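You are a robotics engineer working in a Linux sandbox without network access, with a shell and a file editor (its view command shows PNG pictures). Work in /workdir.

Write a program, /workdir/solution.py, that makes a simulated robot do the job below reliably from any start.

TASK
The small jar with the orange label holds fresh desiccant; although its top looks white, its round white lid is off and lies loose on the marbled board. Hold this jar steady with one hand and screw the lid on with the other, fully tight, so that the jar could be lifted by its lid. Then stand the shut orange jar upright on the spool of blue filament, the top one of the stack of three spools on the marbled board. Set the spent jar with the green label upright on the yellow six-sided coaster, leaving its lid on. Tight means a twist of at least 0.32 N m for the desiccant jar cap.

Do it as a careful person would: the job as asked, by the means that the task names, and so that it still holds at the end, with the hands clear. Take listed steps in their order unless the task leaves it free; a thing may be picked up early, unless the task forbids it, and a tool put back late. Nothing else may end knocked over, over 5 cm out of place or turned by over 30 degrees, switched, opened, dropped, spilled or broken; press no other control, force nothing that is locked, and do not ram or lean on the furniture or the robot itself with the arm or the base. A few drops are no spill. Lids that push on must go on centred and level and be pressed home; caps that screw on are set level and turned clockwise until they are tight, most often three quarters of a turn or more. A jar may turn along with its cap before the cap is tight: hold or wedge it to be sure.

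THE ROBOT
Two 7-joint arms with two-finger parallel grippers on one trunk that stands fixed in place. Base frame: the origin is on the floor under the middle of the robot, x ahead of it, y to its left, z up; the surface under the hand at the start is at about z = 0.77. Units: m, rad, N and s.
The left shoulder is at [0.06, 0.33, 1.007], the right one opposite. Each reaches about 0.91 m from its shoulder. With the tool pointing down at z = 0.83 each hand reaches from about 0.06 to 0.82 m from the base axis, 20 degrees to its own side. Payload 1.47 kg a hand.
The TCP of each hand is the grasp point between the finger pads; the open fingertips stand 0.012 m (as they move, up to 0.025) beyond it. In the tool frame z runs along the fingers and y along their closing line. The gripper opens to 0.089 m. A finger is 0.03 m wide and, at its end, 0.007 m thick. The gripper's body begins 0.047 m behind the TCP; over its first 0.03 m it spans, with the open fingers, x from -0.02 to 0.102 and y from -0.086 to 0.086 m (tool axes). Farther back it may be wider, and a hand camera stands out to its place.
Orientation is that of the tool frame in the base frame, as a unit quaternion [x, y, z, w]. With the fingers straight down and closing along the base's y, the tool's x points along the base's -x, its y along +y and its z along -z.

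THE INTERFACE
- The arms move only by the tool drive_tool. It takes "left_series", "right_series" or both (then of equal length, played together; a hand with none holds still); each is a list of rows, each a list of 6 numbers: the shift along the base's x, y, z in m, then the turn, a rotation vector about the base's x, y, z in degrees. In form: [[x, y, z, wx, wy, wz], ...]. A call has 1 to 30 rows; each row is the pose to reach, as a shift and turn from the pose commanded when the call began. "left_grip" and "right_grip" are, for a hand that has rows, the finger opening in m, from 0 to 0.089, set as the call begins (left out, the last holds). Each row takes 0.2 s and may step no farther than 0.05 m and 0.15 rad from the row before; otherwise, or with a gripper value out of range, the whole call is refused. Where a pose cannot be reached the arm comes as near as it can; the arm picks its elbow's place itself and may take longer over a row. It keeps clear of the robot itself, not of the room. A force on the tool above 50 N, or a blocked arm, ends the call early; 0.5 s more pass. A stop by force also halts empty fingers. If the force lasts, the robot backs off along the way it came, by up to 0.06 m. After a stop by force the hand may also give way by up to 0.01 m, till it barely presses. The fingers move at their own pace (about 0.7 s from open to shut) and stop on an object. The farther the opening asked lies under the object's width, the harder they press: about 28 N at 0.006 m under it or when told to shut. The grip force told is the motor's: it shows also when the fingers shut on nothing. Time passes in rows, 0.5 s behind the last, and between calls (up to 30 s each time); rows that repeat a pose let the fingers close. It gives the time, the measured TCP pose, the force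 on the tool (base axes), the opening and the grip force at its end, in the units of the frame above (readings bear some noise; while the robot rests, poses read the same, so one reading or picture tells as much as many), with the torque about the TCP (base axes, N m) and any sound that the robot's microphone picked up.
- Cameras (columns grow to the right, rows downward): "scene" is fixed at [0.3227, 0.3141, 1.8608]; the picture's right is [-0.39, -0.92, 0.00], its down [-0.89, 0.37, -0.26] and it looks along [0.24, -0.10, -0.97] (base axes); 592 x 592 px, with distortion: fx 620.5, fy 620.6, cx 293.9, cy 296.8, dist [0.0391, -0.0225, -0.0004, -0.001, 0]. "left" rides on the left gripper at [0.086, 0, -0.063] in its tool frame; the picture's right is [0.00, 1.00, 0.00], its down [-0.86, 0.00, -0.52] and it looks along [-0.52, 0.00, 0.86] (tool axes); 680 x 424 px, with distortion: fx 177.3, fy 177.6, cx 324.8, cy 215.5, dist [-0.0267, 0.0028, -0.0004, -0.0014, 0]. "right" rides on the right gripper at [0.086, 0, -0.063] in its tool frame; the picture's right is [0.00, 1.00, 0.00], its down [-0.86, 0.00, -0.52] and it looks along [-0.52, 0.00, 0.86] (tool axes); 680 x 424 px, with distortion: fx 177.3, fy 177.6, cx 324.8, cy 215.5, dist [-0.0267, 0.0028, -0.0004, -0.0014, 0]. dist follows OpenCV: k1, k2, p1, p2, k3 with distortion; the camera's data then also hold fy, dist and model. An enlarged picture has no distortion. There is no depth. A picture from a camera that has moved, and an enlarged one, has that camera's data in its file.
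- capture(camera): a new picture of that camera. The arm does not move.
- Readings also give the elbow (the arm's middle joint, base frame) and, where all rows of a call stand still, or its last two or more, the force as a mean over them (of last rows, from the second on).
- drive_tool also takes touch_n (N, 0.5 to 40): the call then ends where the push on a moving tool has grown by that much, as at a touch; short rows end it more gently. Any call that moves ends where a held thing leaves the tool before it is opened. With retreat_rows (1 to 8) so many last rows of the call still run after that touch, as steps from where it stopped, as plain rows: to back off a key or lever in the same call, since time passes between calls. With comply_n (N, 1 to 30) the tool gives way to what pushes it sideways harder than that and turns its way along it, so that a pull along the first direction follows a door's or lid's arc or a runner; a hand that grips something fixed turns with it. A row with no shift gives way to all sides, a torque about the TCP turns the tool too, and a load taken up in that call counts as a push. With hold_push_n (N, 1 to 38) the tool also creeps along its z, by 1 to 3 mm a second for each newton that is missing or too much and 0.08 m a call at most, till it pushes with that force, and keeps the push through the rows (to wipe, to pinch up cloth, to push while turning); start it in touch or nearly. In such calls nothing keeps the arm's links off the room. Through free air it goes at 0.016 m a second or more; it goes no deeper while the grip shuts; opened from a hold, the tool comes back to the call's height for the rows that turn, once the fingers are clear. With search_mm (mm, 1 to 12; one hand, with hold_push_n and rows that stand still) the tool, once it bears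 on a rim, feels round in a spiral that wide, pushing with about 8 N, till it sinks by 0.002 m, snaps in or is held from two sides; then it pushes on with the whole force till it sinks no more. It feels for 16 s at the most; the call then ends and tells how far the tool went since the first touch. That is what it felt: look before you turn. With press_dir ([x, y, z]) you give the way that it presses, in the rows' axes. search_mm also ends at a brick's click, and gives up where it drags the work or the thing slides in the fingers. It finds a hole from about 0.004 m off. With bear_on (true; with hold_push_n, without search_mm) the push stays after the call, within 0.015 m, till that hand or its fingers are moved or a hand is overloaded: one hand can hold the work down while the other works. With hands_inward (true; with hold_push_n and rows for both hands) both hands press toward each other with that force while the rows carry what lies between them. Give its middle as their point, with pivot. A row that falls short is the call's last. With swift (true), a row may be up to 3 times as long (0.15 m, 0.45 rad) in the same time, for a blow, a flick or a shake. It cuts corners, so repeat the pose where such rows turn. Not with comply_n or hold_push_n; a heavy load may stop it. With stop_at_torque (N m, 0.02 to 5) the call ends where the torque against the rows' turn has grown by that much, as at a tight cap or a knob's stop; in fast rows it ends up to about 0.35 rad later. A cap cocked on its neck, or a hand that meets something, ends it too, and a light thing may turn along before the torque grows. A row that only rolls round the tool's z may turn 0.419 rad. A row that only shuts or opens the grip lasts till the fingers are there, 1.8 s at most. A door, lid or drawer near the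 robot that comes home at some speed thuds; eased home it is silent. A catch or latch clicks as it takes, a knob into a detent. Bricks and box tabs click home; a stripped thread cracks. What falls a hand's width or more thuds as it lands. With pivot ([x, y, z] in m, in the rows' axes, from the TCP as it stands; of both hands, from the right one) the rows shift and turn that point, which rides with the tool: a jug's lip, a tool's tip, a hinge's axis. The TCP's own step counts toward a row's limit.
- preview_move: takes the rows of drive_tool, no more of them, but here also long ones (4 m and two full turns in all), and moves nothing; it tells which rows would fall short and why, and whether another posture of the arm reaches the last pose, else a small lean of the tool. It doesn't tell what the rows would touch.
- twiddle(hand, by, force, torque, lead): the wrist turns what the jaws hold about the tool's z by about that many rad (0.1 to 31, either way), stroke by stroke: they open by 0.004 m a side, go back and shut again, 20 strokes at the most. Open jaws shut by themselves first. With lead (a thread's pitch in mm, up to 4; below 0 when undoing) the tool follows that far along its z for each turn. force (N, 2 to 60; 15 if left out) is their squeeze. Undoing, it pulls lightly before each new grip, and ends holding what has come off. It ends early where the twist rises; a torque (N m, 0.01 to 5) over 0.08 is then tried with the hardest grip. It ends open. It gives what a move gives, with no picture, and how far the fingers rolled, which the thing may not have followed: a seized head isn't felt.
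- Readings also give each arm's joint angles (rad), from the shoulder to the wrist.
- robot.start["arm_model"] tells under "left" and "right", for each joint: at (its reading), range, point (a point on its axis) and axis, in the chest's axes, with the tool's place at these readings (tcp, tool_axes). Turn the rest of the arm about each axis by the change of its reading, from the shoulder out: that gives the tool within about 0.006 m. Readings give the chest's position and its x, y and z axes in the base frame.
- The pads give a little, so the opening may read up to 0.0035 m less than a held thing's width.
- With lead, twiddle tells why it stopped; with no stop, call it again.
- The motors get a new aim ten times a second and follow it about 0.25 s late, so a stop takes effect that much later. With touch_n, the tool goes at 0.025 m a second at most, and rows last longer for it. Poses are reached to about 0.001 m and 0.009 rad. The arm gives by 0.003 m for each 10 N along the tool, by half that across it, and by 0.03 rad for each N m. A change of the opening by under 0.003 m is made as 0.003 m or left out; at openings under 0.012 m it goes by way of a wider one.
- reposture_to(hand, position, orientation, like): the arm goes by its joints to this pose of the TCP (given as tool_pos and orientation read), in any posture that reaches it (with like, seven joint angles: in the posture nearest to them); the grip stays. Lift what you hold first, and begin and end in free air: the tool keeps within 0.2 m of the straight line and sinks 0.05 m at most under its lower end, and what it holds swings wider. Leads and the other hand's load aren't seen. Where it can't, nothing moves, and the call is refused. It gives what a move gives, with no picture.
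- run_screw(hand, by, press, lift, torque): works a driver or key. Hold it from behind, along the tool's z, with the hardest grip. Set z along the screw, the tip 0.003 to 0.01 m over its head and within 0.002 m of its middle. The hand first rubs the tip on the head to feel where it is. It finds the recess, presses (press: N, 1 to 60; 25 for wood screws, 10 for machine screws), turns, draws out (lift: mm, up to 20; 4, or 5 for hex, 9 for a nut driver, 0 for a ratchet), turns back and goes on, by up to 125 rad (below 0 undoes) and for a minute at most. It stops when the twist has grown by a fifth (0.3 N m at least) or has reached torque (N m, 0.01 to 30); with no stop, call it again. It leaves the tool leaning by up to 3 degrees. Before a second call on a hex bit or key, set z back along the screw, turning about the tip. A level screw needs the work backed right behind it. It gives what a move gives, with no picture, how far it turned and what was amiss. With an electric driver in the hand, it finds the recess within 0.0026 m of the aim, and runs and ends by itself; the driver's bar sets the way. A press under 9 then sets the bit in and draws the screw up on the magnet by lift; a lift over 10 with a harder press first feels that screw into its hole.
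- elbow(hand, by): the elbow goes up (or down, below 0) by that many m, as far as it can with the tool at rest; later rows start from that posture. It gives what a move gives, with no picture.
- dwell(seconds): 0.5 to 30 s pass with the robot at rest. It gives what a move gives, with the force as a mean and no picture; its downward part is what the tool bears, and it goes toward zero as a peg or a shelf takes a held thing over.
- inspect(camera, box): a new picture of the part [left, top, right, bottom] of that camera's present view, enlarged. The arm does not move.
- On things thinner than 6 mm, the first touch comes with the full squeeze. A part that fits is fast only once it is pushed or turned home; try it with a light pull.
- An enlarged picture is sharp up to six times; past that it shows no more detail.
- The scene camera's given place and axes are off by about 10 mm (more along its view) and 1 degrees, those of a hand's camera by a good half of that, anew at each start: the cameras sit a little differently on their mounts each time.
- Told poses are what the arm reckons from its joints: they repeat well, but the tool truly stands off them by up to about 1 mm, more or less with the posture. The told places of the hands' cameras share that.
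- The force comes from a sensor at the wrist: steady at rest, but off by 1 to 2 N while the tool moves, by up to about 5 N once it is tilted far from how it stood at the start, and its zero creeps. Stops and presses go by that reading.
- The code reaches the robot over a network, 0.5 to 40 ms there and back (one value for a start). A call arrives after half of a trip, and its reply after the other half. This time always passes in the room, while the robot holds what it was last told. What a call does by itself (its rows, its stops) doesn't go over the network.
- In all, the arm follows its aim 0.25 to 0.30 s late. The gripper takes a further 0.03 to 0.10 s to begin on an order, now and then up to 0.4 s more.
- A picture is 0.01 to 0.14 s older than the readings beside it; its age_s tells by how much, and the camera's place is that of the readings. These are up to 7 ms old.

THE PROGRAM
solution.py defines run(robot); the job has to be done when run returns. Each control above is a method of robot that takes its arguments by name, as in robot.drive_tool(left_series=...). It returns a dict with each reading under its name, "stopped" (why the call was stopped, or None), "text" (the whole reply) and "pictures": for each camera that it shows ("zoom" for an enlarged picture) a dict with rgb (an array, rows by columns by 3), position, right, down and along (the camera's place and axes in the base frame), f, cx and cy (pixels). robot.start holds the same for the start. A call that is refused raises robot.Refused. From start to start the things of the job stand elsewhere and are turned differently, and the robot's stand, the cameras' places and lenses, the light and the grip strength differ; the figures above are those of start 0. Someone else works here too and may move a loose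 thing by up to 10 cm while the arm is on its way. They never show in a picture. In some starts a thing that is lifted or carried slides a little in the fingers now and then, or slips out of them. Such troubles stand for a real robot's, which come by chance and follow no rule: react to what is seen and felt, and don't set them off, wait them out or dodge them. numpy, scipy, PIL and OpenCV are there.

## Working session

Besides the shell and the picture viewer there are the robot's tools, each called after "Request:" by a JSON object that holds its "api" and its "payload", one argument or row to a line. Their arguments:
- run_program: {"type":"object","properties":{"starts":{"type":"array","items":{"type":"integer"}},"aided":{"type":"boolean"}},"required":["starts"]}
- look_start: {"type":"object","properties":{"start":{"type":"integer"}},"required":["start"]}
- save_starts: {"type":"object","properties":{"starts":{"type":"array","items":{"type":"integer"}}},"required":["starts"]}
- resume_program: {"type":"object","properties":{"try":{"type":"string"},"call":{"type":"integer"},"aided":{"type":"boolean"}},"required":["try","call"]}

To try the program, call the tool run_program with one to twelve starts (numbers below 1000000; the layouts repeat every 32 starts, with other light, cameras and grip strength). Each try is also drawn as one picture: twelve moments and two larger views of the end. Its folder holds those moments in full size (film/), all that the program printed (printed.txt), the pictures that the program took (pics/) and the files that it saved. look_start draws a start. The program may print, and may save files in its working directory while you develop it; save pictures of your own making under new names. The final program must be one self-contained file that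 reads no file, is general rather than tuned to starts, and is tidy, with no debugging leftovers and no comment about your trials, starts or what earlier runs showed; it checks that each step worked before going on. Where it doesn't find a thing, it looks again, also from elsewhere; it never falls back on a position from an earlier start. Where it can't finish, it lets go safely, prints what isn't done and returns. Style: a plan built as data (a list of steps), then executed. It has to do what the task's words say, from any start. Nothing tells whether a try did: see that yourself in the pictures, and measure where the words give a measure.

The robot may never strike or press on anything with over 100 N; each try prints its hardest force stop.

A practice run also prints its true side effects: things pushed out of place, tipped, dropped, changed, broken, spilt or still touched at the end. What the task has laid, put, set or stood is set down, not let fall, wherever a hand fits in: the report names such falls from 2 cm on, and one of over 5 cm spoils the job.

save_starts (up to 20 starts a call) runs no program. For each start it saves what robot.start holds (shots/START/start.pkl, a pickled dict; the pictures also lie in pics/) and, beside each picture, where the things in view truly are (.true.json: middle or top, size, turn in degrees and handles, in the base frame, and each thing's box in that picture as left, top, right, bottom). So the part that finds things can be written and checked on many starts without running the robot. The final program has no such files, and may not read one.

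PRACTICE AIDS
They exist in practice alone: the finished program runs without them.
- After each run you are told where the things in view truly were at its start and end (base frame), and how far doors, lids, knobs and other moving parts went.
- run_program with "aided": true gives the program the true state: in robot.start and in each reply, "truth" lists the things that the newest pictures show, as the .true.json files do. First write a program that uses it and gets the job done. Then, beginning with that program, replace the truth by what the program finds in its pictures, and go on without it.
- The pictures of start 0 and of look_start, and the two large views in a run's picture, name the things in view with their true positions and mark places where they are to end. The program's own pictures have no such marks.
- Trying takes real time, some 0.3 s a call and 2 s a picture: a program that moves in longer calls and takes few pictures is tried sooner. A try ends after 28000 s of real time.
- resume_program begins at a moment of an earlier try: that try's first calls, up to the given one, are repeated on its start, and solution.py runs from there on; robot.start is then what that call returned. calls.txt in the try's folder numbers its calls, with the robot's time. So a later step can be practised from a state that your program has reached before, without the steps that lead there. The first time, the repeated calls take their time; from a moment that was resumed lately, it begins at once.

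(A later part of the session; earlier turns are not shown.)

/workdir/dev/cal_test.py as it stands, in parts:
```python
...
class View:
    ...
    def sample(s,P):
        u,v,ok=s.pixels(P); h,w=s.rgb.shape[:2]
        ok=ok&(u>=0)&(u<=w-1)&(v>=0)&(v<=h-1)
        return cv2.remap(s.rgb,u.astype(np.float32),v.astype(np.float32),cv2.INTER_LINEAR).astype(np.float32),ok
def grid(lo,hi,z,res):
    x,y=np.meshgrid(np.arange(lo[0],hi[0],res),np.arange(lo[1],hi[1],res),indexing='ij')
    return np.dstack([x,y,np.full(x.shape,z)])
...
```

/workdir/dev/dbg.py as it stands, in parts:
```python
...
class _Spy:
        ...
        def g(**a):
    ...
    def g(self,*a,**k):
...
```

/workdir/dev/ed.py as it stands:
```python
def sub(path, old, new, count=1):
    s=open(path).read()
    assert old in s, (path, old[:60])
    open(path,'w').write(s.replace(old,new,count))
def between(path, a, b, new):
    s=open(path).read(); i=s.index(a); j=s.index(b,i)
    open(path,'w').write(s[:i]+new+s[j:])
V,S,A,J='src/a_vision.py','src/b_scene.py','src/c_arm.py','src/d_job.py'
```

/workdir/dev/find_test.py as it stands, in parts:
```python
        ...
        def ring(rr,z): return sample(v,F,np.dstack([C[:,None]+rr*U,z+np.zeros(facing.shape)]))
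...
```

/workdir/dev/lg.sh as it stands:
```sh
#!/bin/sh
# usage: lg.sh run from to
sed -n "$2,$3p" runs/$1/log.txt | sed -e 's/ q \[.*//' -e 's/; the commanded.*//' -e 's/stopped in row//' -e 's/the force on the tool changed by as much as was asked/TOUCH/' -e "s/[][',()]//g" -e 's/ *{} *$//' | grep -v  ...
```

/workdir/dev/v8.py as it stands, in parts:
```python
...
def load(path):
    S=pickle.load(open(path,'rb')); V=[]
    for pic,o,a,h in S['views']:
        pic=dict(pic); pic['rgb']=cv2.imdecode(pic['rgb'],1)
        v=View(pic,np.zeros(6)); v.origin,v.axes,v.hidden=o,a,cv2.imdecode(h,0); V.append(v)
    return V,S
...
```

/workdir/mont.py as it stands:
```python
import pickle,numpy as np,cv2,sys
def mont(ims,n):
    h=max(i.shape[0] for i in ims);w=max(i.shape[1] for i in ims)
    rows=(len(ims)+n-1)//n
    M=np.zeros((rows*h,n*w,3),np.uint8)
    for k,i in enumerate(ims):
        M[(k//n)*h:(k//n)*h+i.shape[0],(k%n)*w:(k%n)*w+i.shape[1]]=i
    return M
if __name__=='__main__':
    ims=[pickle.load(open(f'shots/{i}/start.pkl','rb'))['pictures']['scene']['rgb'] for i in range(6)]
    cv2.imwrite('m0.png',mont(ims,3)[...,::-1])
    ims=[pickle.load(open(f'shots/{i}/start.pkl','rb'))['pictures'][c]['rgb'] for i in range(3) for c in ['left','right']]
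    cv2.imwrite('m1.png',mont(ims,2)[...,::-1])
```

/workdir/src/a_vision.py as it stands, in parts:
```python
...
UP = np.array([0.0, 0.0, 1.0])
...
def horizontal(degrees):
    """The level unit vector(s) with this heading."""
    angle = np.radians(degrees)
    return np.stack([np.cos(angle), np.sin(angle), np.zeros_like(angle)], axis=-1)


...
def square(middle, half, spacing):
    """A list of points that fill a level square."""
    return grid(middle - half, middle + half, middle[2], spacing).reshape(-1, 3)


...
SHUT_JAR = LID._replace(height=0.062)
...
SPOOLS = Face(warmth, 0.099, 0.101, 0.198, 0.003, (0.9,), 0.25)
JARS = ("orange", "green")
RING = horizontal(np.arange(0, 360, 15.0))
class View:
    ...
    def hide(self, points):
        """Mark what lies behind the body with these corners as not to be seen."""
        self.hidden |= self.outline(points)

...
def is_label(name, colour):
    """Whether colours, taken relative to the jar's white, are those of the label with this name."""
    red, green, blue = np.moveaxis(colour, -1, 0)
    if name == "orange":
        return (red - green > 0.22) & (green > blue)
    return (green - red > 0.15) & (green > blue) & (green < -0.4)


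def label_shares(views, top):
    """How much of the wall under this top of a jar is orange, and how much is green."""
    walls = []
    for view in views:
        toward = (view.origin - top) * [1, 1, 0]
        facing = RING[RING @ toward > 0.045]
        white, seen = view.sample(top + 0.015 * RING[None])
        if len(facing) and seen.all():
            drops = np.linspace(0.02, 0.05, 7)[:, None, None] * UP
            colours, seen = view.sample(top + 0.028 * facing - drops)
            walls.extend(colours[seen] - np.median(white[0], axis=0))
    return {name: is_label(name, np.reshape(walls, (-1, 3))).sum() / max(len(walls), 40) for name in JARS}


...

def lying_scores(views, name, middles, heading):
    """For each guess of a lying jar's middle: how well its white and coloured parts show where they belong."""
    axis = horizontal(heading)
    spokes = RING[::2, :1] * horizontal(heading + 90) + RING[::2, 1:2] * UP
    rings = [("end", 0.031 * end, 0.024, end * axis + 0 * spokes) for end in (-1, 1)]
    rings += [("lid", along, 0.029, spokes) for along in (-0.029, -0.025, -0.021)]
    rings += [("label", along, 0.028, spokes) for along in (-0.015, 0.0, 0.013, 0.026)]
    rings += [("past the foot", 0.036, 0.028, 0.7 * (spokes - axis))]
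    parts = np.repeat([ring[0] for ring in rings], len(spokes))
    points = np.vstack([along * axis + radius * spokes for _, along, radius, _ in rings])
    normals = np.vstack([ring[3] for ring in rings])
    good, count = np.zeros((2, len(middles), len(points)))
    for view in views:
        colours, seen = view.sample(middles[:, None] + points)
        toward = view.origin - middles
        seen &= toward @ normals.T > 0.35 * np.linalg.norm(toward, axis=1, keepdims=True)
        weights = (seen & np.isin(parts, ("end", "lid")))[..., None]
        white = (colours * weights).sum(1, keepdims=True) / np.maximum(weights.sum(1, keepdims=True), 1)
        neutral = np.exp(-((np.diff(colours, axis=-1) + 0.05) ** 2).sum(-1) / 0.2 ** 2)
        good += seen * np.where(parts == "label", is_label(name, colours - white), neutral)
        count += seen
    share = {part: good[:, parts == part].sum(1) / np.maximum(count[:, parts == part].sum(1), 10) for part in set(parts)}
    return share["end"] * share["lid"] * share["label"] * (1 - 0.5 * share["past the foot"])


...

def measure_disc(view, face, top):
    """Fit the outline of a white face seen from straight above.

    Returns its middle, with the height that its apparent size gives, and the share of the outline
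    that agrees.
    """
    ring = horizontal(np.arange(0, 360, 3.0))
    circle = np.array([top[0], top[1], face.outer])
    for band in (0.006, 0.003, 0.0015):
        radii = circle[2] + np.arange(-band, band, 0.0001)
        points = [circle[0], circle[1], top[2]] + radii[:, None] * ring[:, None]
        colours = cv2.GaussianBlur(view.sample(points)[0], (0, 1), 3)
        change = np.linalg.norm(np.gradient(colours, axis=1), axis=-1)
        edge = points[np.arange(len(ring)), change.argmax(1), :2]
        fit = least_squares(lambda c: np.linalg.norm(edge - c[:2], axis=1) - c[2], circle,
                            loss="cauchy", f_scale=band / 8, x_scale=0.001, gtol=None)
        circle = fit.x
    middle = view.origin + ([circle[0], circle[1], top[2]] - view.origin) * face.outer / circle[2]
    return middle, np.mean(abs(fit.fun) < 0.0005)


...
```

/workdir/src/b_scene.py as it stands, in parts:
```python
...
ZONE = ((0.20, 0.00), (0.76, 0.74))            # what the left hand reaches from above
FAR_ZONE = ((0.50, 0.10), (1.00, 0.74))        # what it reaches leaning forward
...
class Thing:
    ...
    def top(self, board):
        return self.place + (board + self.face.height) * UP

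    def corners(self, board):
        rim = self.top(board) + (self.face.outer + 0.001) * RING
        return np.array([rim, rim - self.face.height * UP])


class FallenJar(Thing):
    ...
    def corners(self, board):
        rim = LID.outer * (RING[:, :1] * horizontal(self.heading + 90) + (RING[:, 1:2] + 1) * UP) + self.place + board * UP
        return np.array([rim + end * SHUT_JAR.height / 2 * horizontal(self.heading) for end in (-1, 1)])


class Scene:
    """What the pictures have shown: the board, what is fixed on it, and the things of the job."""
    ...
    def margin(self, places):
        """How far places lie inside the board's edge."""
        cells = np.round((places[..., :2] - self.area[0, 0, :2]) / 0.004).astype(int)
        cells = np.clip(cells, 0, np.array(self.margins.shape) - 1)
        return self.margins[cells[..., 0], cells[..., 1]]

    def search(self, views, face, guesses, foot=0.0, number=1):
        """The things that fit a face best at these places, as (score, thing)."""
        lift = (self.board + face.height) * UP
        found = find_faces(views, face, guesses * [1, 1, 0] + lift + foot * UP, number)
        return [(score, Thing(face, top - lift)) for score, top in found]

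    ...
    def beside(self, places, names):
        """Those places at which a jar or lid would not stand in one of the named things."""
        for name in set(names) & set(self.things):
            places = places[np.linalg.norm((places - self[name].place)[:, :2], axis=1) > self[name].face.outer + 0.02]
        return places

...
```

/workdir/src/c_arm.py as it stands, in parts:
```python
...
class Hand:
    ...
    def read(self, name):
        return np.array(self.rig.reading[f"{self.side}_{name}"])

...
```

View /workdir/m0.png

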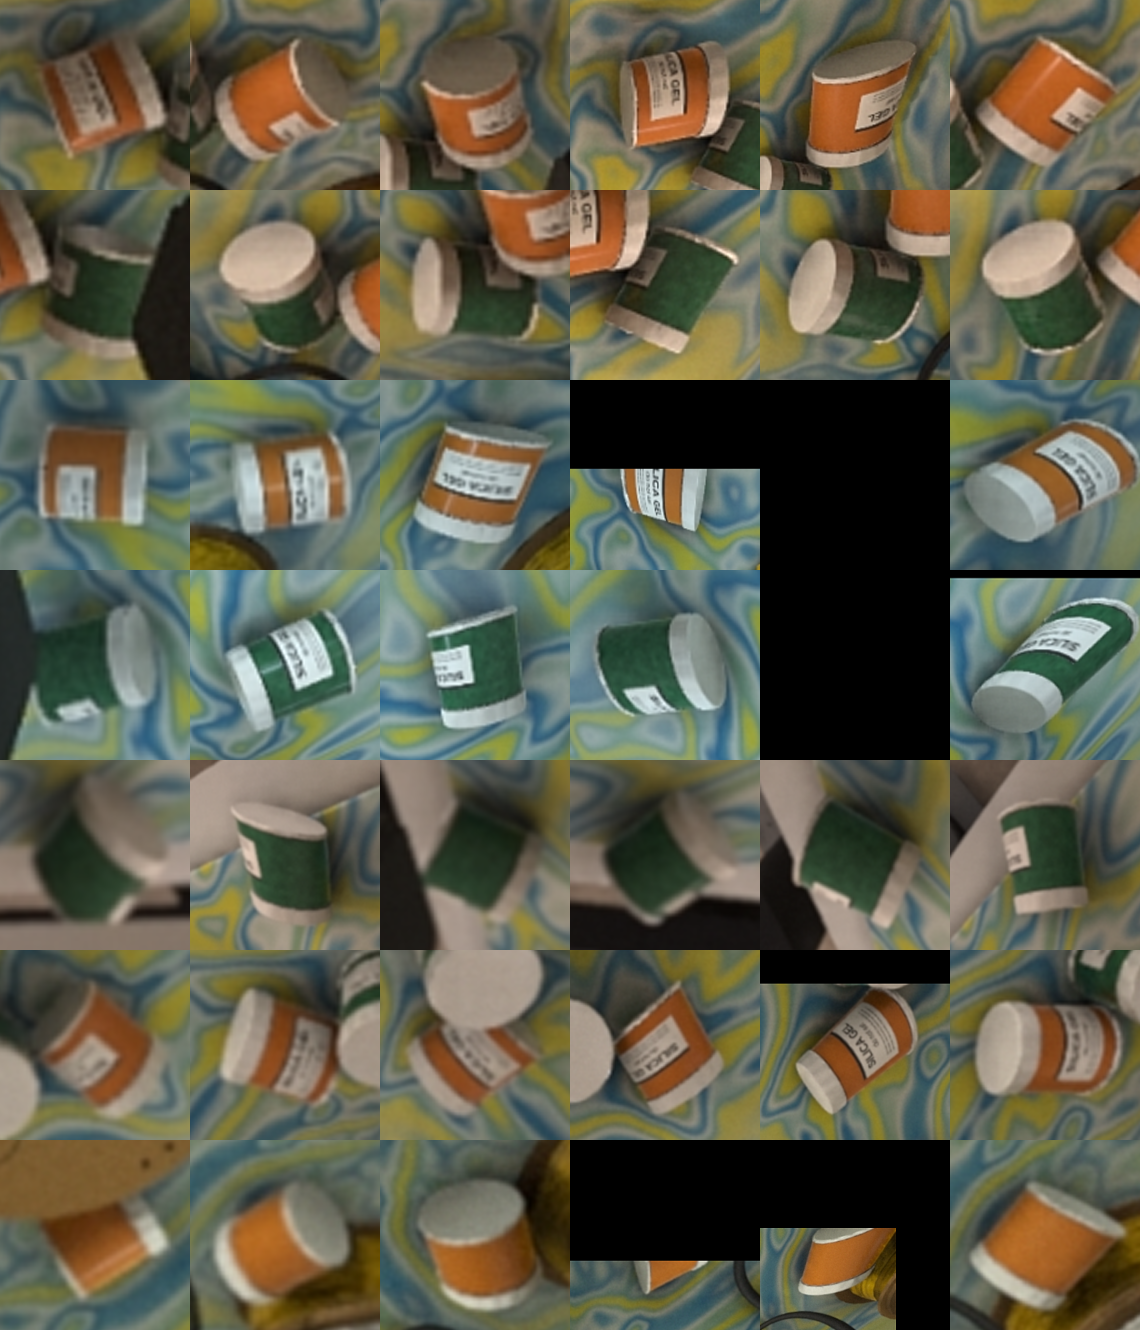

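```bash
cd /workdir; cp -r src src_bak_018; cat > /tmp/e.py <<'EOF'
exec(open('dev/ed.py').read())
between(V,'def lying_scores','def measure_disc','''def lying_scores(views, name, white, middles, heading):
    """For each guess of a lying jar's middle: how well its white and coloured parts show where they belong."""
    axis = horizontal(heading)
    spokes = RING[::2, :1] * horizontal(heading + 90) + RING[::2, 1:2] * UP
    rings = [("end", 0.031 * end, 0.024, end * axis + 0 * spokes) for end in (-1, 1)]
    rings += [("lid", along, 0.029, spokes) for along in (-0.029, -0.025, -0.021)]
    rings += [("label", along, 0.028, spokes) for along in (-0.015, -0.009, 0.026)]
    rings += [("past the foot", 0.036, 0.028, 0.7 * (spokes - axis))]
    parts = np.repeat([ring[0] for ring in rings], len(spokes))
    points = np.vstack([along * axis + radius * spokes for _, along, radius, _ in rings])
    normals = np.vstack([ring[3] for ring in rings])
    good, count = np.zeros((2, len(middles), len(points)))
    for view in views:
        colours, seen = view.sample(middles[:, None] + points)
        toward = view.origin - middles
        seen &= toward @ normals.T > 0.35 * np.linalg.norm(toward, axis=1, keepdims=True)
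        colours -= white
        pale = np.exp(-(np.diff(colours, axis=-1) ** 2).sum(-1) / 0.2 ** 2) * (colours.min(-1) > -1.0)
        good += seen * np.where(parts == "label", is_label(name, colours), pale)
        count += seen
    share = {part: good[:, parts == part].sum(1) / np.maximum(count[:, parts == part].sum(1), 10)
             for part in set(parts)}
    return share["end"] * share["lid"] * share["label"] * (1 - 0.5 * share["past the foot"])


def find_lying(views, name, white, guesses):
    """The best fit of a lying jar among guesses of its middle, as (score, middle, heading of its foot)."""
    def best(middles, headings):
        scores = np.array([lying_scores(views, name, white, middles, heading) for heading in headings])
        turn, place = np.unravel_index(scores.argmax(), scores.shape)
        return scores.max(), middles[place], headings[turn]

    _, middle, _ = best(guesses, np.arange(0, 360, 30.0))
    _, middle, heading = best(square(middle, 0.021, 0.003), np.arange(0, 360, 10.0))
    return best(square(middle, 0.004, 0.001), heading + np.arange(-10, 11, 2.0))


''')
sub(V,'def label_shares','''def top_colour(views, top):
    """The usual colour round the middle of a top, or None if it cannot be seen."""
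    samples = [view.sample(top + 0.015 * RING[None]) for view in views]
    clear = [colours[0] for colours, seen in samples if seen.all()]
    return np.median(np.vstack(clear), axis=0) if clear else None


def label_shares''')
sub(V,'''        white, seen = view.sample(top + 0.015 * RING[None])
        if len(facing) and seen.all():''','''        white = top_colour([view], top)
        if len(facing) and white is not None:''')
sub(V,'colours[seen] - np.median(white[0], axis=0))','colours[seen] - white)')
EOF
python3 /tmp/e.py
cat > dev/v11.py <<'EOF'
import sys; __name__='m'
exec(open('dev/v8.py').read())
def first(f):
    V,S=load(f'runs/{f.split("/")[0]}/survey1.pkl'); sc=Scene(V,S['board'])
    (_,g),=sc.search(V[1:],SHUT_JAR,grid((0.44,0.36),(0.56,0.5),0,0.004).reshape(-1,3))
    sp=max(sc.search([V[0]],SPOOLS,grid(*FAR_ZONE,0,0.005).reshape(-1,3)))[1]
    return sc,top_colour(V[1:],g.top(sc.board)),sp
def test(f):
    sc,white,sp=first(f)
    V,S=load(f'runs/{f}.pkl'); V=V[1:]
    for v in V: v.hide(sp.corners(S["board"]))
    sc.things={'spool':sp}
    places = grid(*ZONE, 0, 0.004).reshape(-1, 3)
    places = sc.beside(places[sc.margin(places) > 0.005], ["spool"])
    G=places[::5]+(sc.board+0.029)*UP
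    for n in JARS:
        t=time.time(); s,m,h=find_lying(V,n,white,G)
        flip=max(lying_scores(V,n,white,square(m,0.012,0.002),h+180+d).max() for d in(-6,0,6))
        print(f,len(V),n,'%.2f'%s,m,h,'flip %.2f'%flip,'%.1fs'%(time.time()-t),white)
    print('    ',S['truth'])
for f in sys.argv[1:]: test(f)
EOF
python3 dev/v11.py 016_start35/survey4 018_start17/survey4 018_start26/survey4 018_start28/survey5 018_start22/survey2 018_start23/survey2 018_start29/survey2 018_start29/survey3 018_start17/survey1 018_start22/survey1
```

```text
016_start35/survey4 5 orange 0.83 [0.643 0.34  0.816] 136.0 flip 0.38 4.1s [5.222 5.197 5.115]
016_start35/survey4 5 green 0.18 [0.528 0.456 0.816] 66.0 flip 0.06 4.2s [5.222 5.197 5.115]
     [('jar', [641, 343, 814], 49.0, 89), ('jar', [500, 420, 815], -90.0, 0), ('ter', [442, 546, 789], 97.0, 0), ('cap', [500, 420, 842], -90.0, 0), ('cap', [659, 324, 815], 45.0, 89)]
018_start17/survey4 5 orange 0.62 [0.581 0.335 0.815] 112.0 flip 0.19 4.8s [5.245 5.124 5.008]
018_start17/survey4 5 green 0.49 [0.555 0.259 0.815] 350.0 flip 0.19 4.6s [5.245 5.124 5.008]
     [('jar', [581, 337, 814], -160.0, 89), ('jar', [557, 263, 814], -104.0, 89), ('ter', [396, 551, 789], -60.0, 0), ('cap', [531, 267, 815], -104.0, 89), ('cap', [591, 312, 815], -161.0, 89)]
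018_start26/survey4 5 orange 0.64 [0.655 0.48  0.814] 88.0 flip 0.26 4.2s [5.203 5.271 5.269]
018_start26/survey4 5 green 0.70 [0.517 0.546 0.814] 104.0 flip 0.29 4.1s [5.203 5.271 5.269]
     [('jar', [653, 480, 814], 177.0, 89), ('jar', [516, 546, 814], -160.0, 89), ('ter', [591, 334, 789], -80.0, 0)]
018_start28/survey5 8 orange 0.13 [0.511 0.225 0.815] 16.0 flip 0.04 5.3s [5.193 5.082 4.983]
018_start28/survey5 8 green 0.24 [0.335 0.314 0.815] 326.0 flip 0.12 5.3s [5.193 5.082 4.983]
     [('jar', [480, 223, 815], 79.0, 0), ('jar', [335, 284, 814], -119.0, 89), ('ter', [491, 361, 789], -39.0, 0), ('cap', [357, 269, 815], -119.0, 89), ('cap', [480, 223, 842], 131.0, 0)]
018_start22/survey2 5 orange 0.67 [0.563 0.352 0.815] 52.0 flip 0.20 3.8s [5.097 5.015 4.927]
018_start22/survey2 5 green 0.14 [0.57  0.458 0.815] 70.0 flip 0.04 3.8s [5.097 5.015 4.927]
     [('jar', [564, 353, 814], 140.0, 89), ('jar', [550, 421, 815], -90.0, 0), ('ter', [468, 531, 789], -25.0, 0), ('cap', [547, 333, 815], 137.0, 89), ('cap', [550, 421, 842], -90.0, 0)]
018_start23/survey2 5 orange 0.83 [0.69  0.38  0.814] 120.0 flip 0.49 4.1s [5.151 5.141 5.052]
018_start23/survey2 5 green 0.16 [0.516 0.429 0.814] 276.0 flip 0.02 4.1s [5.151 5.141 5.052]
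     [('jar', [684, 385, 814], 32.0, 90), ('jar', [500, 470, 815], -90.0, 0), ('ter', [391, 541, 789], 74.0, 0), ('cap', [500, 470, 842], -90.0, 0)]
018_start29/survey2 5 orange 0.31 [0.712 0.455 0.818] 224.0 flip 0.18 4.0s [5.304 5.241 5.167]
018_start29/survey2 5 green 0.22 [0.508 0.469 0.818] 86.0 flip 0.05 3.9s [5.304 5.241 5.167]
     [('jar', [735, 495, 818], 58.0, 180), ('jar', [500, 420, 815], -90.0, 0), ('ter', [480, 553, 789], -151.0, 0), ('cap', [500, 420, 842], -90.0, 0)]
018_start29/survey3 8 orange 0.30 [0.728 0.483 0.818] 162.0 flip 0.12 5.8s [5.304 5.241 5.167]
018_start29/survey3 8 green 0.25 [0.514 0.467 0.818] 82.0 flip 0.05 6.0s [5.304 5.241 5.167]
     [('jar', [735, 495, 818], 58.0, 180), ('jar', [500, 420, 815], -90.0, 0), ('ter', [480, 553, 789], -151.0, 0), ('cap', [500, 420, 842], -90.0, 0)]
018_start17/survey1 5 orange 0.11 [0.372 0.524 0.815] 34.0 flip 0.01 4.1s [5.245 5.124 5.008]
018_start17/survey1 5 green 0.22 [0.531 0.453 0.815] 62.0 flip 0.07 4.1s [5.245 5.124 5.008]
     [('jar', [373, 365, 815], 18.0, 0), ('jar', [500, 420, 815], -90.0, 0), ('ter', [396, 551, 789], -60.0, 0), ('cap', [390, 200, 792], -90.0, 0), ('cap', [500, 420, 842], -90.0, 0)]
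018_start22/survey1 5 orange 0.14 [0.384 0.33  0.815] 74.0 flip 0.06 3.7s [5.097 5.015 4.927]
018_start22/survey1 5 green 0.17 [0.565 0.468 0.815] 90.0 flip 0.05 3.8s [5.097 5.015 4.927]
     [('jar', [396, 282, 815], 93.0, 0), ('jar', [550, 420, 815], -90.0, 0), ('ter', [468, 531, 789], -25.0, 0), ('cap', [440, 200, 792], -90.0, 0), ('cap', [550, 420, 842], -90.0, 0)]
```

```bash
cd /workdir; grep -H . runs/01[2356]_*/printed.txt | grep -v "tight after\|calls \|all done" | cut -c6-190 | head -70
```

```text
012_start10/printed.txt:stand the orange jar where both hands can work: the orange jar is not in the hand
012_start10/printed.txt:stand the orange jar where both hands can work: the orange jar is not in the hand
012_start10/printed.txt:stand the orange jar where both hands can work: the orange jar is not in the hand
012_start10/printed.txt:set the green jar on the coaster: the green jar is not in the hand
012_start10/printed.txt:set the green jar on the coaster: the green jar is not in the hand
012_start10/printed.txt:set the green jar on the coaster: the green jar is not in the hand
012_start10/printed.txt:not done: stand the orange jar where both hands can work; set the lid on the orange jar; hold the orange jar and screw its lid tight; stand the orange jar on the
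012_start11/printed.txt:set the lid on the orange jar: the fingers did not come down on the board beside the lid
012_start11/printed.txt:stand the orange jar where both hands can work: there is no room for the hand
012_start11/printed.txt:stand the orange jar where both hands can work: there is no room for the hand
012_start11/printed.txt:stand the orange jar where both hands can work: there is no room for the hand
012_start11/printed.txt:set the green jar on the coaster: the green jar is not in the hand
012_start11/printed.txt:set the green jar on the coaster: the green jar is not in the hand
012_start11/printed.txt:set the green jar on the coaster: the green jar is not in the hand
012_start11/printed.txt:not done: stand the orange jar where both hands can work; set the lid on the orange jar; hold the orange jar and screw its lid tight; stand the orange jar on the
012_start12/printed.txt:stand the orange jar on the blue spool: the spool is not to be seen
012_start12/printed.txt:stand the orange jar on the blue spool: the spool is not to be seen
012_start12/printed.txt:not done: stand the orange jar on the blue spool; clear the hands and check the result
012_start13/printed.txt:stand the orange jar where both hands can work: the orange jar is not in the hand
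012_start13/printed.txt:stand the orange jar where both hands can work: the orange jar is not in the hand
012_start13/printed.txt:stand the orange jar where both hands can work: the orange jar is not in the hand
012_start13/printed.txt:set the green jar on the coaster: the coaster is not to be seen
012_start13/printed.txt:set the green jar on the coaster: the coaster is not to be seen
012_start13/printed.txt:set the green jar on the coaster: the coaster is not to be seen
012_start13/printed.txt:not done: stand the orange jar where both hands can work; set the lid on the orange jar; hold the orange jar and screw its lid tight; stand the orange jar on the
012_start14/printed.txt:stand the orange jar where both hands can work: the orange jar is not in the hand
012_start14/printed.txt:stand the orange jar where both hands can work: the orange jar is not in the hand
012_start14/printed.txt:stand the orange jar where both hands can work: the orange jar is not in the hand
012_start14/printed.txt:set the green jar on the coaster: the green jar is not in the hand
012_start14/printed.txt:set the green jar on the coaster: the green jar is not in the hand
012_start14/printed.txt:set the green jar on the coaster: the green jar is not in the hand
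012_start14/printed.txt:not done: stand the orange jar where both hands can work; set the lid on the orange jar; hold the orange jar and screw its lid tight; stand the orange jar on the
012_start15/printed.txt:set the lid on the orange jar: the fingers did not come down on the board beside the lid
012_start15/printed.txt:set the lid on the orange jar: the fingers did not come down on the board beside the lid
012_start15/printed.txt:set the lid on the orange jar: the fingers did not come down on the board beside the lid
012_start15/printed.txt:set the green jar on the coaster: the coaster is not to be seen
012_start15/printed.txt:not done: set the lid on the orange jar; hold the orange jar and screw its lid tight; stand the orange jar on the blue spool; clear the hands and check the resul
012_start8/printed.txt:set the lid on the orange jar: the fingers did not come down on the board beside the lid
012_start8/printed.txt:set the lid on the orange jar: the fingers did not come down on the board beside the lid
012_start8/printed.txt:set the lid on the orange jar: the fingers did not come down on the board beside the lid
012_start8/printed.txt:set the green jar on the coaster: the coaster is not to be seen
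012_start8/printed.txt:set the green jar on the coaster: the coaster is not to be seen
012_start8/printed.txt:not done: set the lid on the orange jar; hold the orange jar and screw its lid tight; stand the orange jar on the blue spool; set the green jar on the coaster; cl
012_start9/printed.txt:set the lid on the orange jar: the fingers did not come down on the board beside the lid
012_start9/printed.txt:set the lid on the orange jar: the fingers did not come down on the board beside the lid
012_start9/printed.txt:set the lid on the orange jar: the fingers did not come down on the board beside the lid
012_start9/printed.txt:set the green jar on the coaster: the coaster is not to be seen
012_start9/printed.txt:not done: set the lid on the orange jar; hold the orange jar and screw its lid tight; stand the orange jar on the blue spool; clear the hands and check the result
013_start21/printed.txt:30 [True, False, False, False]
013_start21/printed.txt:35 [True, True, True, False]
013_start21/printed.txt:40 [True, True, True, True]
013_start21/printed.txt:45 [True, True, True, True]
013_start21/printed.txt:0.7862921026003208 {'spool': [0.8673, 0.4325, 0.0], 'orange': [0.4018, 0.3407, 0.0], 'green': [0.5511, 0.471, -0.0], 'coaster': [0.6018, 0.35, 0.0], 'lid': [0.44
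013_start30/printed.txt:30 [True, True, True, True]
013_start30/printed.txt:35 [True, True, True, True]
013_start30/printed.txt:40 [True, True, True, True]
013_start30/printed.txt:45 [True, True, True, True]
013_start30/printed.txt:0.787015511242809 {'spool': [0.7652, 0.4306, 0.0], 'orange': [0.3556, 0.4305, 0.0], 'green': [0.4499, 0.4693, 0.0], 'coaster': [0.5182, 0.3532, -0.0], 'lid': [0.
015_start16/printed.txt:set the green jar on the coaster: the coaster does not stay in one place
015_start17/printed.txt:hold the orange jar and screw its lid tight: the orange jar has been moved
015_start17/printed.txt:hold the orange jar and screw its lid tight: the orange jar has been moved
015_start17/printed.txt:hold the orange jar and screw its lid tight: the orange jar is no longer where it was
015_start17/printed.txt:not done: set the lid on the orange jar; hold the orange jar and screw its lid tight; stand the orange jar on the blue spool; clear the hands and check the resul
015_start19/printed.txt:stand the orange jar on the blue spool: stopped in row 4 (left hand): the held thing left the tool; the commanded pose is now the measured one
015_start19/printed.txt:stand the orange jar on the blue spool: the orange jar is no longer where it was
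015_start19/printed.txt:stand the orange jar on the blue spool: the orange jar is not to be seen
015_start19/printed.txt:not done: stand the orange jar on the blue spool; clear the hands and check the result
015_start27/printed.txt:not done: set the green jar on the coaster; clear the hands and check the result
016_start19/printed.txt:stand the orange jar on the blue spool: the orange jar has slid in the fingers
016_start28/printed.txt:stand the orange jar on the blue spool: the orange jar has slid in the fingers
```

```bash
cd /workdir; grep -H . runs/016_*/printed.txt | grep -v "tight after\|calls \|all done" | cut -c6-190; n=$(grep -n "stand_on_spool" runs/016_start35/log.txt | head -1 | cut -d: -f1); W=140 dev/lg.sh 016_start35 $n $((n+135)) | grep -v "search h\|label\|disc\| cap " | head -90
```

```text
016_start19/printed.txt:stand the orange jar on the blue spool: the orange jar has slid in the fingers
016_start28/printed.txt:stand the orange jar on the blue spool: the orange jar has slid in the fingers
016_start28/printed.txt:stand the orange jar on the blue spool: the orange jar does not stay in one place
016_start28/printed.txt:stand the orange jar on the blue spool: the orange jar has slid in the fingers
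016_start3/printed.txt:stand the orange jar on the blue spool: the orange jar has slid in the fingers
016_start3/printed.txt:stand the orange jar on the blue spool: the orange jar has slid in the fingers
016_start31/printed.txt:set the green jar on the coaster: the green jar has slid in the fingers
016_start32/printed.txt:stand the orange jar on the blue spool: the orange jar has slid in the fingers
016_start34/printed.txt:stand the orange jar on the blue spool: stopped in row 4 (left hand): the held thing left the tool; the commanded pose is now the measured one
016_start34/printed.txt:stand the orange jar on the blue spool: the orange jar has slid in the fingers
016_start35/printed.txt:stand the orange jar on the blue spool: the orange jar has slid in the fingers
016_start35/printed.txt:stand the orange jar on the blue spool: the orange jar has slid in the fingers
016_start35/printed.txt:stand the orange jar on the blue spool: the orange jar has slid in the fingers
016_start35/printed.txt:stand the orange jar on the blue spool: the orange jar is not to be seen
016_start35/printed.txt:stand the orange jar on the blue spool: the orange jar is not to be seen
016_start35/printed.txt:not done: stand the orange jar on the blue spool; clear the hands and check the result
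> stand_on_spool
< best_heading -100.0
  #95 t135.6 l 0.4135 0.3266 0.8913 w 0.0801 F 0.1 0.0 0.2 Tz -0.01 0.01 {left_grip: 0.08}  
< sight True
  #97 t139.4 l 0.4118 0.3263 0.8204 w 0.0801 F -0.3 -0.1 0.0 Tz 0.02 -0.01 {touch_n: 5}  
> take orange 0.035 0.04
  #98 t140.6 l 0.4118 0.3263 0.8204 w 0.0563 F 0.0 -0.1 0.0 Tz 0.03 0.01 {left_grip: 0.04}  
  #100 t142.4 l 0.4122 0.3259 0.8606 w 0.0568 F -0.2 0.1 -1.3 Tz 0.01 0.0
  changed 0.493 of 18220
! take the orange jar has slid in the fingers
! stand_on_spool the orange jar has slid in the fingers
> recover
> put_back
  #102 t144.2 l 0.4122 0.3256 0.8446 w 0.0568 F -0.1 0.1 0.1 Tz 0.01 -0.01 {touch_n: 3}  6 left hand: TOUCH
  #103 t145.2 l 0.4121 0.3256 0.8445 w 0.072 F -0.5 0.2 0.0 Tz 0.04 -0.01 {left_grip: 0.072}  
  #104 t146.1 l 0.4122 0.3256 0.8446 w 0.072 F -0.2 0.2 0.0 Tz 0.02 -0.01
  #105 t147.7 l 0.4119 0.3259 0.9111 w 0.072 F -0.2 0.0 0.0 Tz 0.02 0.02
> survey
  #106 t149.2 l 0.4116 0.3266 1.0362 w 0.0888 F -0.3 -0.1 0.1 Tz 0.01 0.03 {left_grip: 0.089}  
  #107 t152.6 l 0.4108 0.4192 1.0461 w 0.0888 F -0.3 -0.2 0.1 Tz 0.02 -0.05
  #109 t155.8 l 0.4597 0.4905 1.0358 w 0.0888 F -0.1 0.0 0.1 Tz 0.0 -0.03
  #111 t159.0 l 0.48 0.3996 1.0362 w 0.0888 F 0.0 0.1 0.2 Tz 0.0 -0.03
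  #113 t161.2 l 0.6999 0.4299 1.1561 w 0.0888 F 0.1 0.0 -0.2 Tz 0.01 0.03
  #115 t165.0 l 0.4294 0.3008 1.0158 w 0.0888 F 0.0 -0.1 0.1 Tz 0.0 0.02
  #117 t167.4 l 0.4408 0.2395 1.0269 w 0.0888 F -0.2 0.0 0.0 Tz 0.0 0.0
things {spool: 0.8155 0.381 0.0 0.198 orange: 0.4115 0.326 -0.0 0.062 green: 0.4997 0.4181 0.0 0.062 coaster: 0.4426 0.5439 0.0 0.007} mount
> stand_on_spool
< best_heading -100.0
  #120 t176.1 l 0.4114 0.3257 0.891 w 0.0801 F -0.2 0.0 0.0 Tz 0.02 0.0 {left_grip: 0.08}  
< sight True
  #122 t179.7 l 0.4114 0.3268 0.8206 w 0.0801 F -0.2 -0.1 -0.1 Tz 0.01 0.0 {touch_n: 5}  
> take orange 0.035 0.04
  #123 t180.9 l 0.4114 0.3268 0.8207 w 0.056 F -0.3 0.2 0.5 Tz 0.03 0.01 {left_grip: 0.04}  
  #125 t182.7 l 0.4115 0.3262 0.8608 w 0.056 F -0.3 0.0 -1.3 Tz 0.02 0.01
  changed 0.003 of 17836
  #127 t186.1 l 0.6493 0.4135 1.06 w 0.056 F -0.5 -0.1 -1.1 Tz 0.02 -0.05
  changed 0.322 of 17836
! stand_on_spool the orange jar has slid in the fingers
> recover
> put_back
  #129 t187.5 l 0.6486 0.4145 1.1042 w 0.056 F -0.3 0.0 -1.2 Tz 0.01 0.0
  #130 t191.1 l 0.4112 0.3263 0.8858 w 0.0557 F -0.5 0.0 -1.0 Tz 0.04 -0.02
  #131 t195.1 l 0.412 0.3267 0.8269 w 0.0557 F -0.4 -0.1 0.3 Tz 0.03 -0.04 {touch_n: 3}  17 left hand: TOUCH
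  #132 t196.0 l 0.4119 0.3267 0.8269 w 0.072 F -0.4 0.0 -0.1 Tz 0.03 0.0 {left_grip: 0.072}  
  #133 t197.0 l 0.412 0.3267 0.8269 w 0.072 F -0.4 0.0 -0.3 Tz 0.03 -0.04
  #134 t198.8 l 0.4112 0.327 0.9111 w 0.072 F -0.4 0.1 -0.1 Tz 0.04 -0.03
> survey
  #135 t200.3 l 0.4115 0.3269 1.0358 w 0.0888 F -0.1 -0.1 -0.1 Tz 0.01 0.01 {left_grip: 0.089}  
  #136 t203.7 l 0.4098 0.4199 1.0466 w 0.0888 F -0.4 -0.1 0.2 Tz 0.01 0.0
  #138 t206.9 l 0.4606 0.4893 1.036 w 0.0888 F -0.2 -0.1 0.1 Tz 0.0 -0.03
  #140 t210.1 l 0.4795 0.3999 1.0364 w 0.0888 F -0.4 0.1 0.0 Tz 0.0 -0.03
  #142 t212.3 l 0.7003 0.4308 1.1554 w 0.0888 F -0.7 0.1 -0.2 Tz 0.02 0.02
  #144 t216.1 l 0.4298 0.2997 1.0164 w 0.0888 F -0.1 0.0 -0.1 Tz 0.0 0.0
  #146 t218.5 l 0.44 0.24 1.0261 w 0.0888 F -0.2 -0.1 -0.1 Tz 0.0 -0.04
things {spool: 0.816 0.3809 0.0 0.198 orange: 0.4123 0.3307 0.0 0.062 green: 0.4995 0.4181 0.0 0.062 coaster: 0.4423 0.5435 -0.0 0.007} moun
> stand_on_spool
< best_heading -100.0
  #149 t227.2 l 0.4125 0.3315 0.8905 w 0.0801 F -0.4 0.0 -0.2 Tz 0.03 -0.03 {left_grip: 0.08}  
< sight True
  #151 t230.8 l 0.4121 0.33 0.822 w 0.0801 F -0.5 -0.1 -0.2 Tz 0.04 -0.03 {touch_n: 5}  
> take orange 0.035 0.04
  #152 t231.9 l 0.4121 0.33 0.8221 w 0.056 F -0.4 0.0 0.5 Tz 0.02 -0.01 {left_grip: 0.04}  
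  #154 t233.7 l 0.4121 0.3305 0.8623 w 0.056 F -0.2 0.0 -1.3 Tz 0.01 -0.03
  changed 0.002 of 17714
  #156 t237.3 l 0.6496 0.4132 1.0586 w 0.0563 F -0.2 0.0 -1.2 Tz 0.02 -0.02
  changed 0.365 of 17714
! stand_on_spool the orange jar has slid in the fingers
> recover
> put_back
```

```bash
cd /workdir; tail -32 runs/018_start29/log.txt | cut -c1-420
```

```text
  #232 cap [('jar', [735, 495, 818], 58.0, 180), ('jar', [480, 301, 815], -161.0, 0), ('ter', [480, 553, 789], -151.0, 0), ('cap', [480, 301, 842], -161.0, 0)]
  #233 t359.2 l [0.5201, 0.5493, 1.0262] w 0.0885 F [0.3, 0.0, -0.4] Tz -0.01 -0.02 {}   q [-0.2, 0.1, -0.3, 1.7, 0.0, 1.3, 2.3]
  #234 cap [('jar', [735, 495, 818], 58.0, 180), ('jar', [480, 301, 815], -161.0, 0), ('ter', [480, 553, 789], -151.0, 0), ('cap', [480, 301, 842], -161.0, 0), ('cap', [735, 495, 792], 171.0, 180)]
  #235 t361.9 l [0.3599, 0.4995, 1.0061] w 0.0885 F [0.2, 0.2, -0.9] Tz -0.01 -0.08 {}   q [-0.1, -0.5, -0.4, 2.4, -0.2, 1.2, 1.2]
  #236 cap [('jar', [735, 495, 818], 58.0, 180), ('jar', [480, 301, 815], -161.0, 0), ('ter', [480, 553, 789], -151.0, 0), ('cap', [480, 301, 842], -161.0, 0)]
  search h0.198 [(0.96, [0.814, 0.384, 0.0])]
  search h0.059 [(0.86, [0.742, 0.497, -0.0]), (0.67, [0.478, 0.299, 0.0])]
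  label [0.742 0.497 0.848] {'orange': 0.44, 'green': 0.0}
  label [0.478 0.299 0.848] {'orange': 0.0, 'green': 0.27}
  search h0.062 [(0.91, [0.48, 0.303, -0.0]), (0.83, [0.737, 0.495, 0.0])]
  label [0.48  0.303 0.851] {'orange': 0.0, 'green': 0.3}
  label [0.737 0.495 0.851] {'orange': 0.44, 'green': 0.0}
  search h0.065 [(0.87, [0.479, 0.304, -0.0]), (0.81, [0.732, 0.495, 0.0])]
  label [0.479 0.304 0.854] {'orange': 0.0, 'green': 0.29}
  label [0.732 0.495 0.854] {'orange': 0.42, 'green': 0.0}
  search h0.071 [(0.63, [0.725, 0.497, 0.0]), (0.6, [0.478, 0.31, 0.0])]
  label [0.725 0.497 0.86 ] {'orange': 0.42, 'green': 0.0}
  label [0.478 0.31  0.86 ] {'orange': 0.0, 'green': 0.24}
  search h0.062 [(0.29, [0.834, 0.412, 0.198])]
  search h0.007 [(0.96, [0.479, 0.553, 0.0])]
  search h0.012 [(0.29, [0.369, 0.448, -0.0])]
things {'spool': ([0.8136, 0.3838, 0.0], 0.198), 'orange': ([0.7416, 0.4966, -0.0], 0.059), 'green': ([0.4799, 0.3025, -0.0], 0.062), 'coaster': ([0.4791, 0.5534, 0.0], 0.007)} mount [-0.0021 -0.0006  0.0027  0.0063  0.0001 -0.0098] board 0.7885345557989948
> best_heading 0.08
< best_heading -60.0
> measure orange -60.0
  #238 t370.6 l [0.7644, 0.4267, 0.9021] w 0.0717 F [1.0, 1.7, 1.2] Tz 0.02 -0.05 {'left_grip': 0.072}  ['left hand out of reach, approached as far as the arm can: row 12 (row 12: the arm is stretched; short by 0.022 m and 0.017 rad)'] q [-0.1, 1.2, -0.2, 0.3, 0.2, 1.6, 1.9]
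! measure the left hand did not get where it was sent
> recover
  #239 t371.4 l [0.7629, 0.4262, 0.902] w 0.0717 F [1.3, 1.6, 1.5] Tz 0.06 -0.07 {'left_grip': 0.072}   q [-0.1, 1.2, -0.2, 0.3, 0.2, 1.6, 1.9]
  #240 t372.5 l [0.7643, 0.4267, 0.902] w 0.0717 F [-1.5, 1.8, 0.9] Tz 0.02 -0.02 {}   q [-0.1, 1.2, -0.2, 0.3, 0.2, 1.6, 1.9]
  #241 t373.2 l [0.7644, 0.4267, 0.902] w 0.0717 F [0.4, 1.1, -0.4] Tz 0.03 -0.09 {}  ['left hand out of reach, approached as far as the arm can: row 1 (row 1: the arm is stretched; short by 0.009 m and 0.017 rad)'] q [-0.1, 1.2, -0.2, 0.3, 0.2, 1.6, 1.9]
! recover the left hand did not get where it was sent
```

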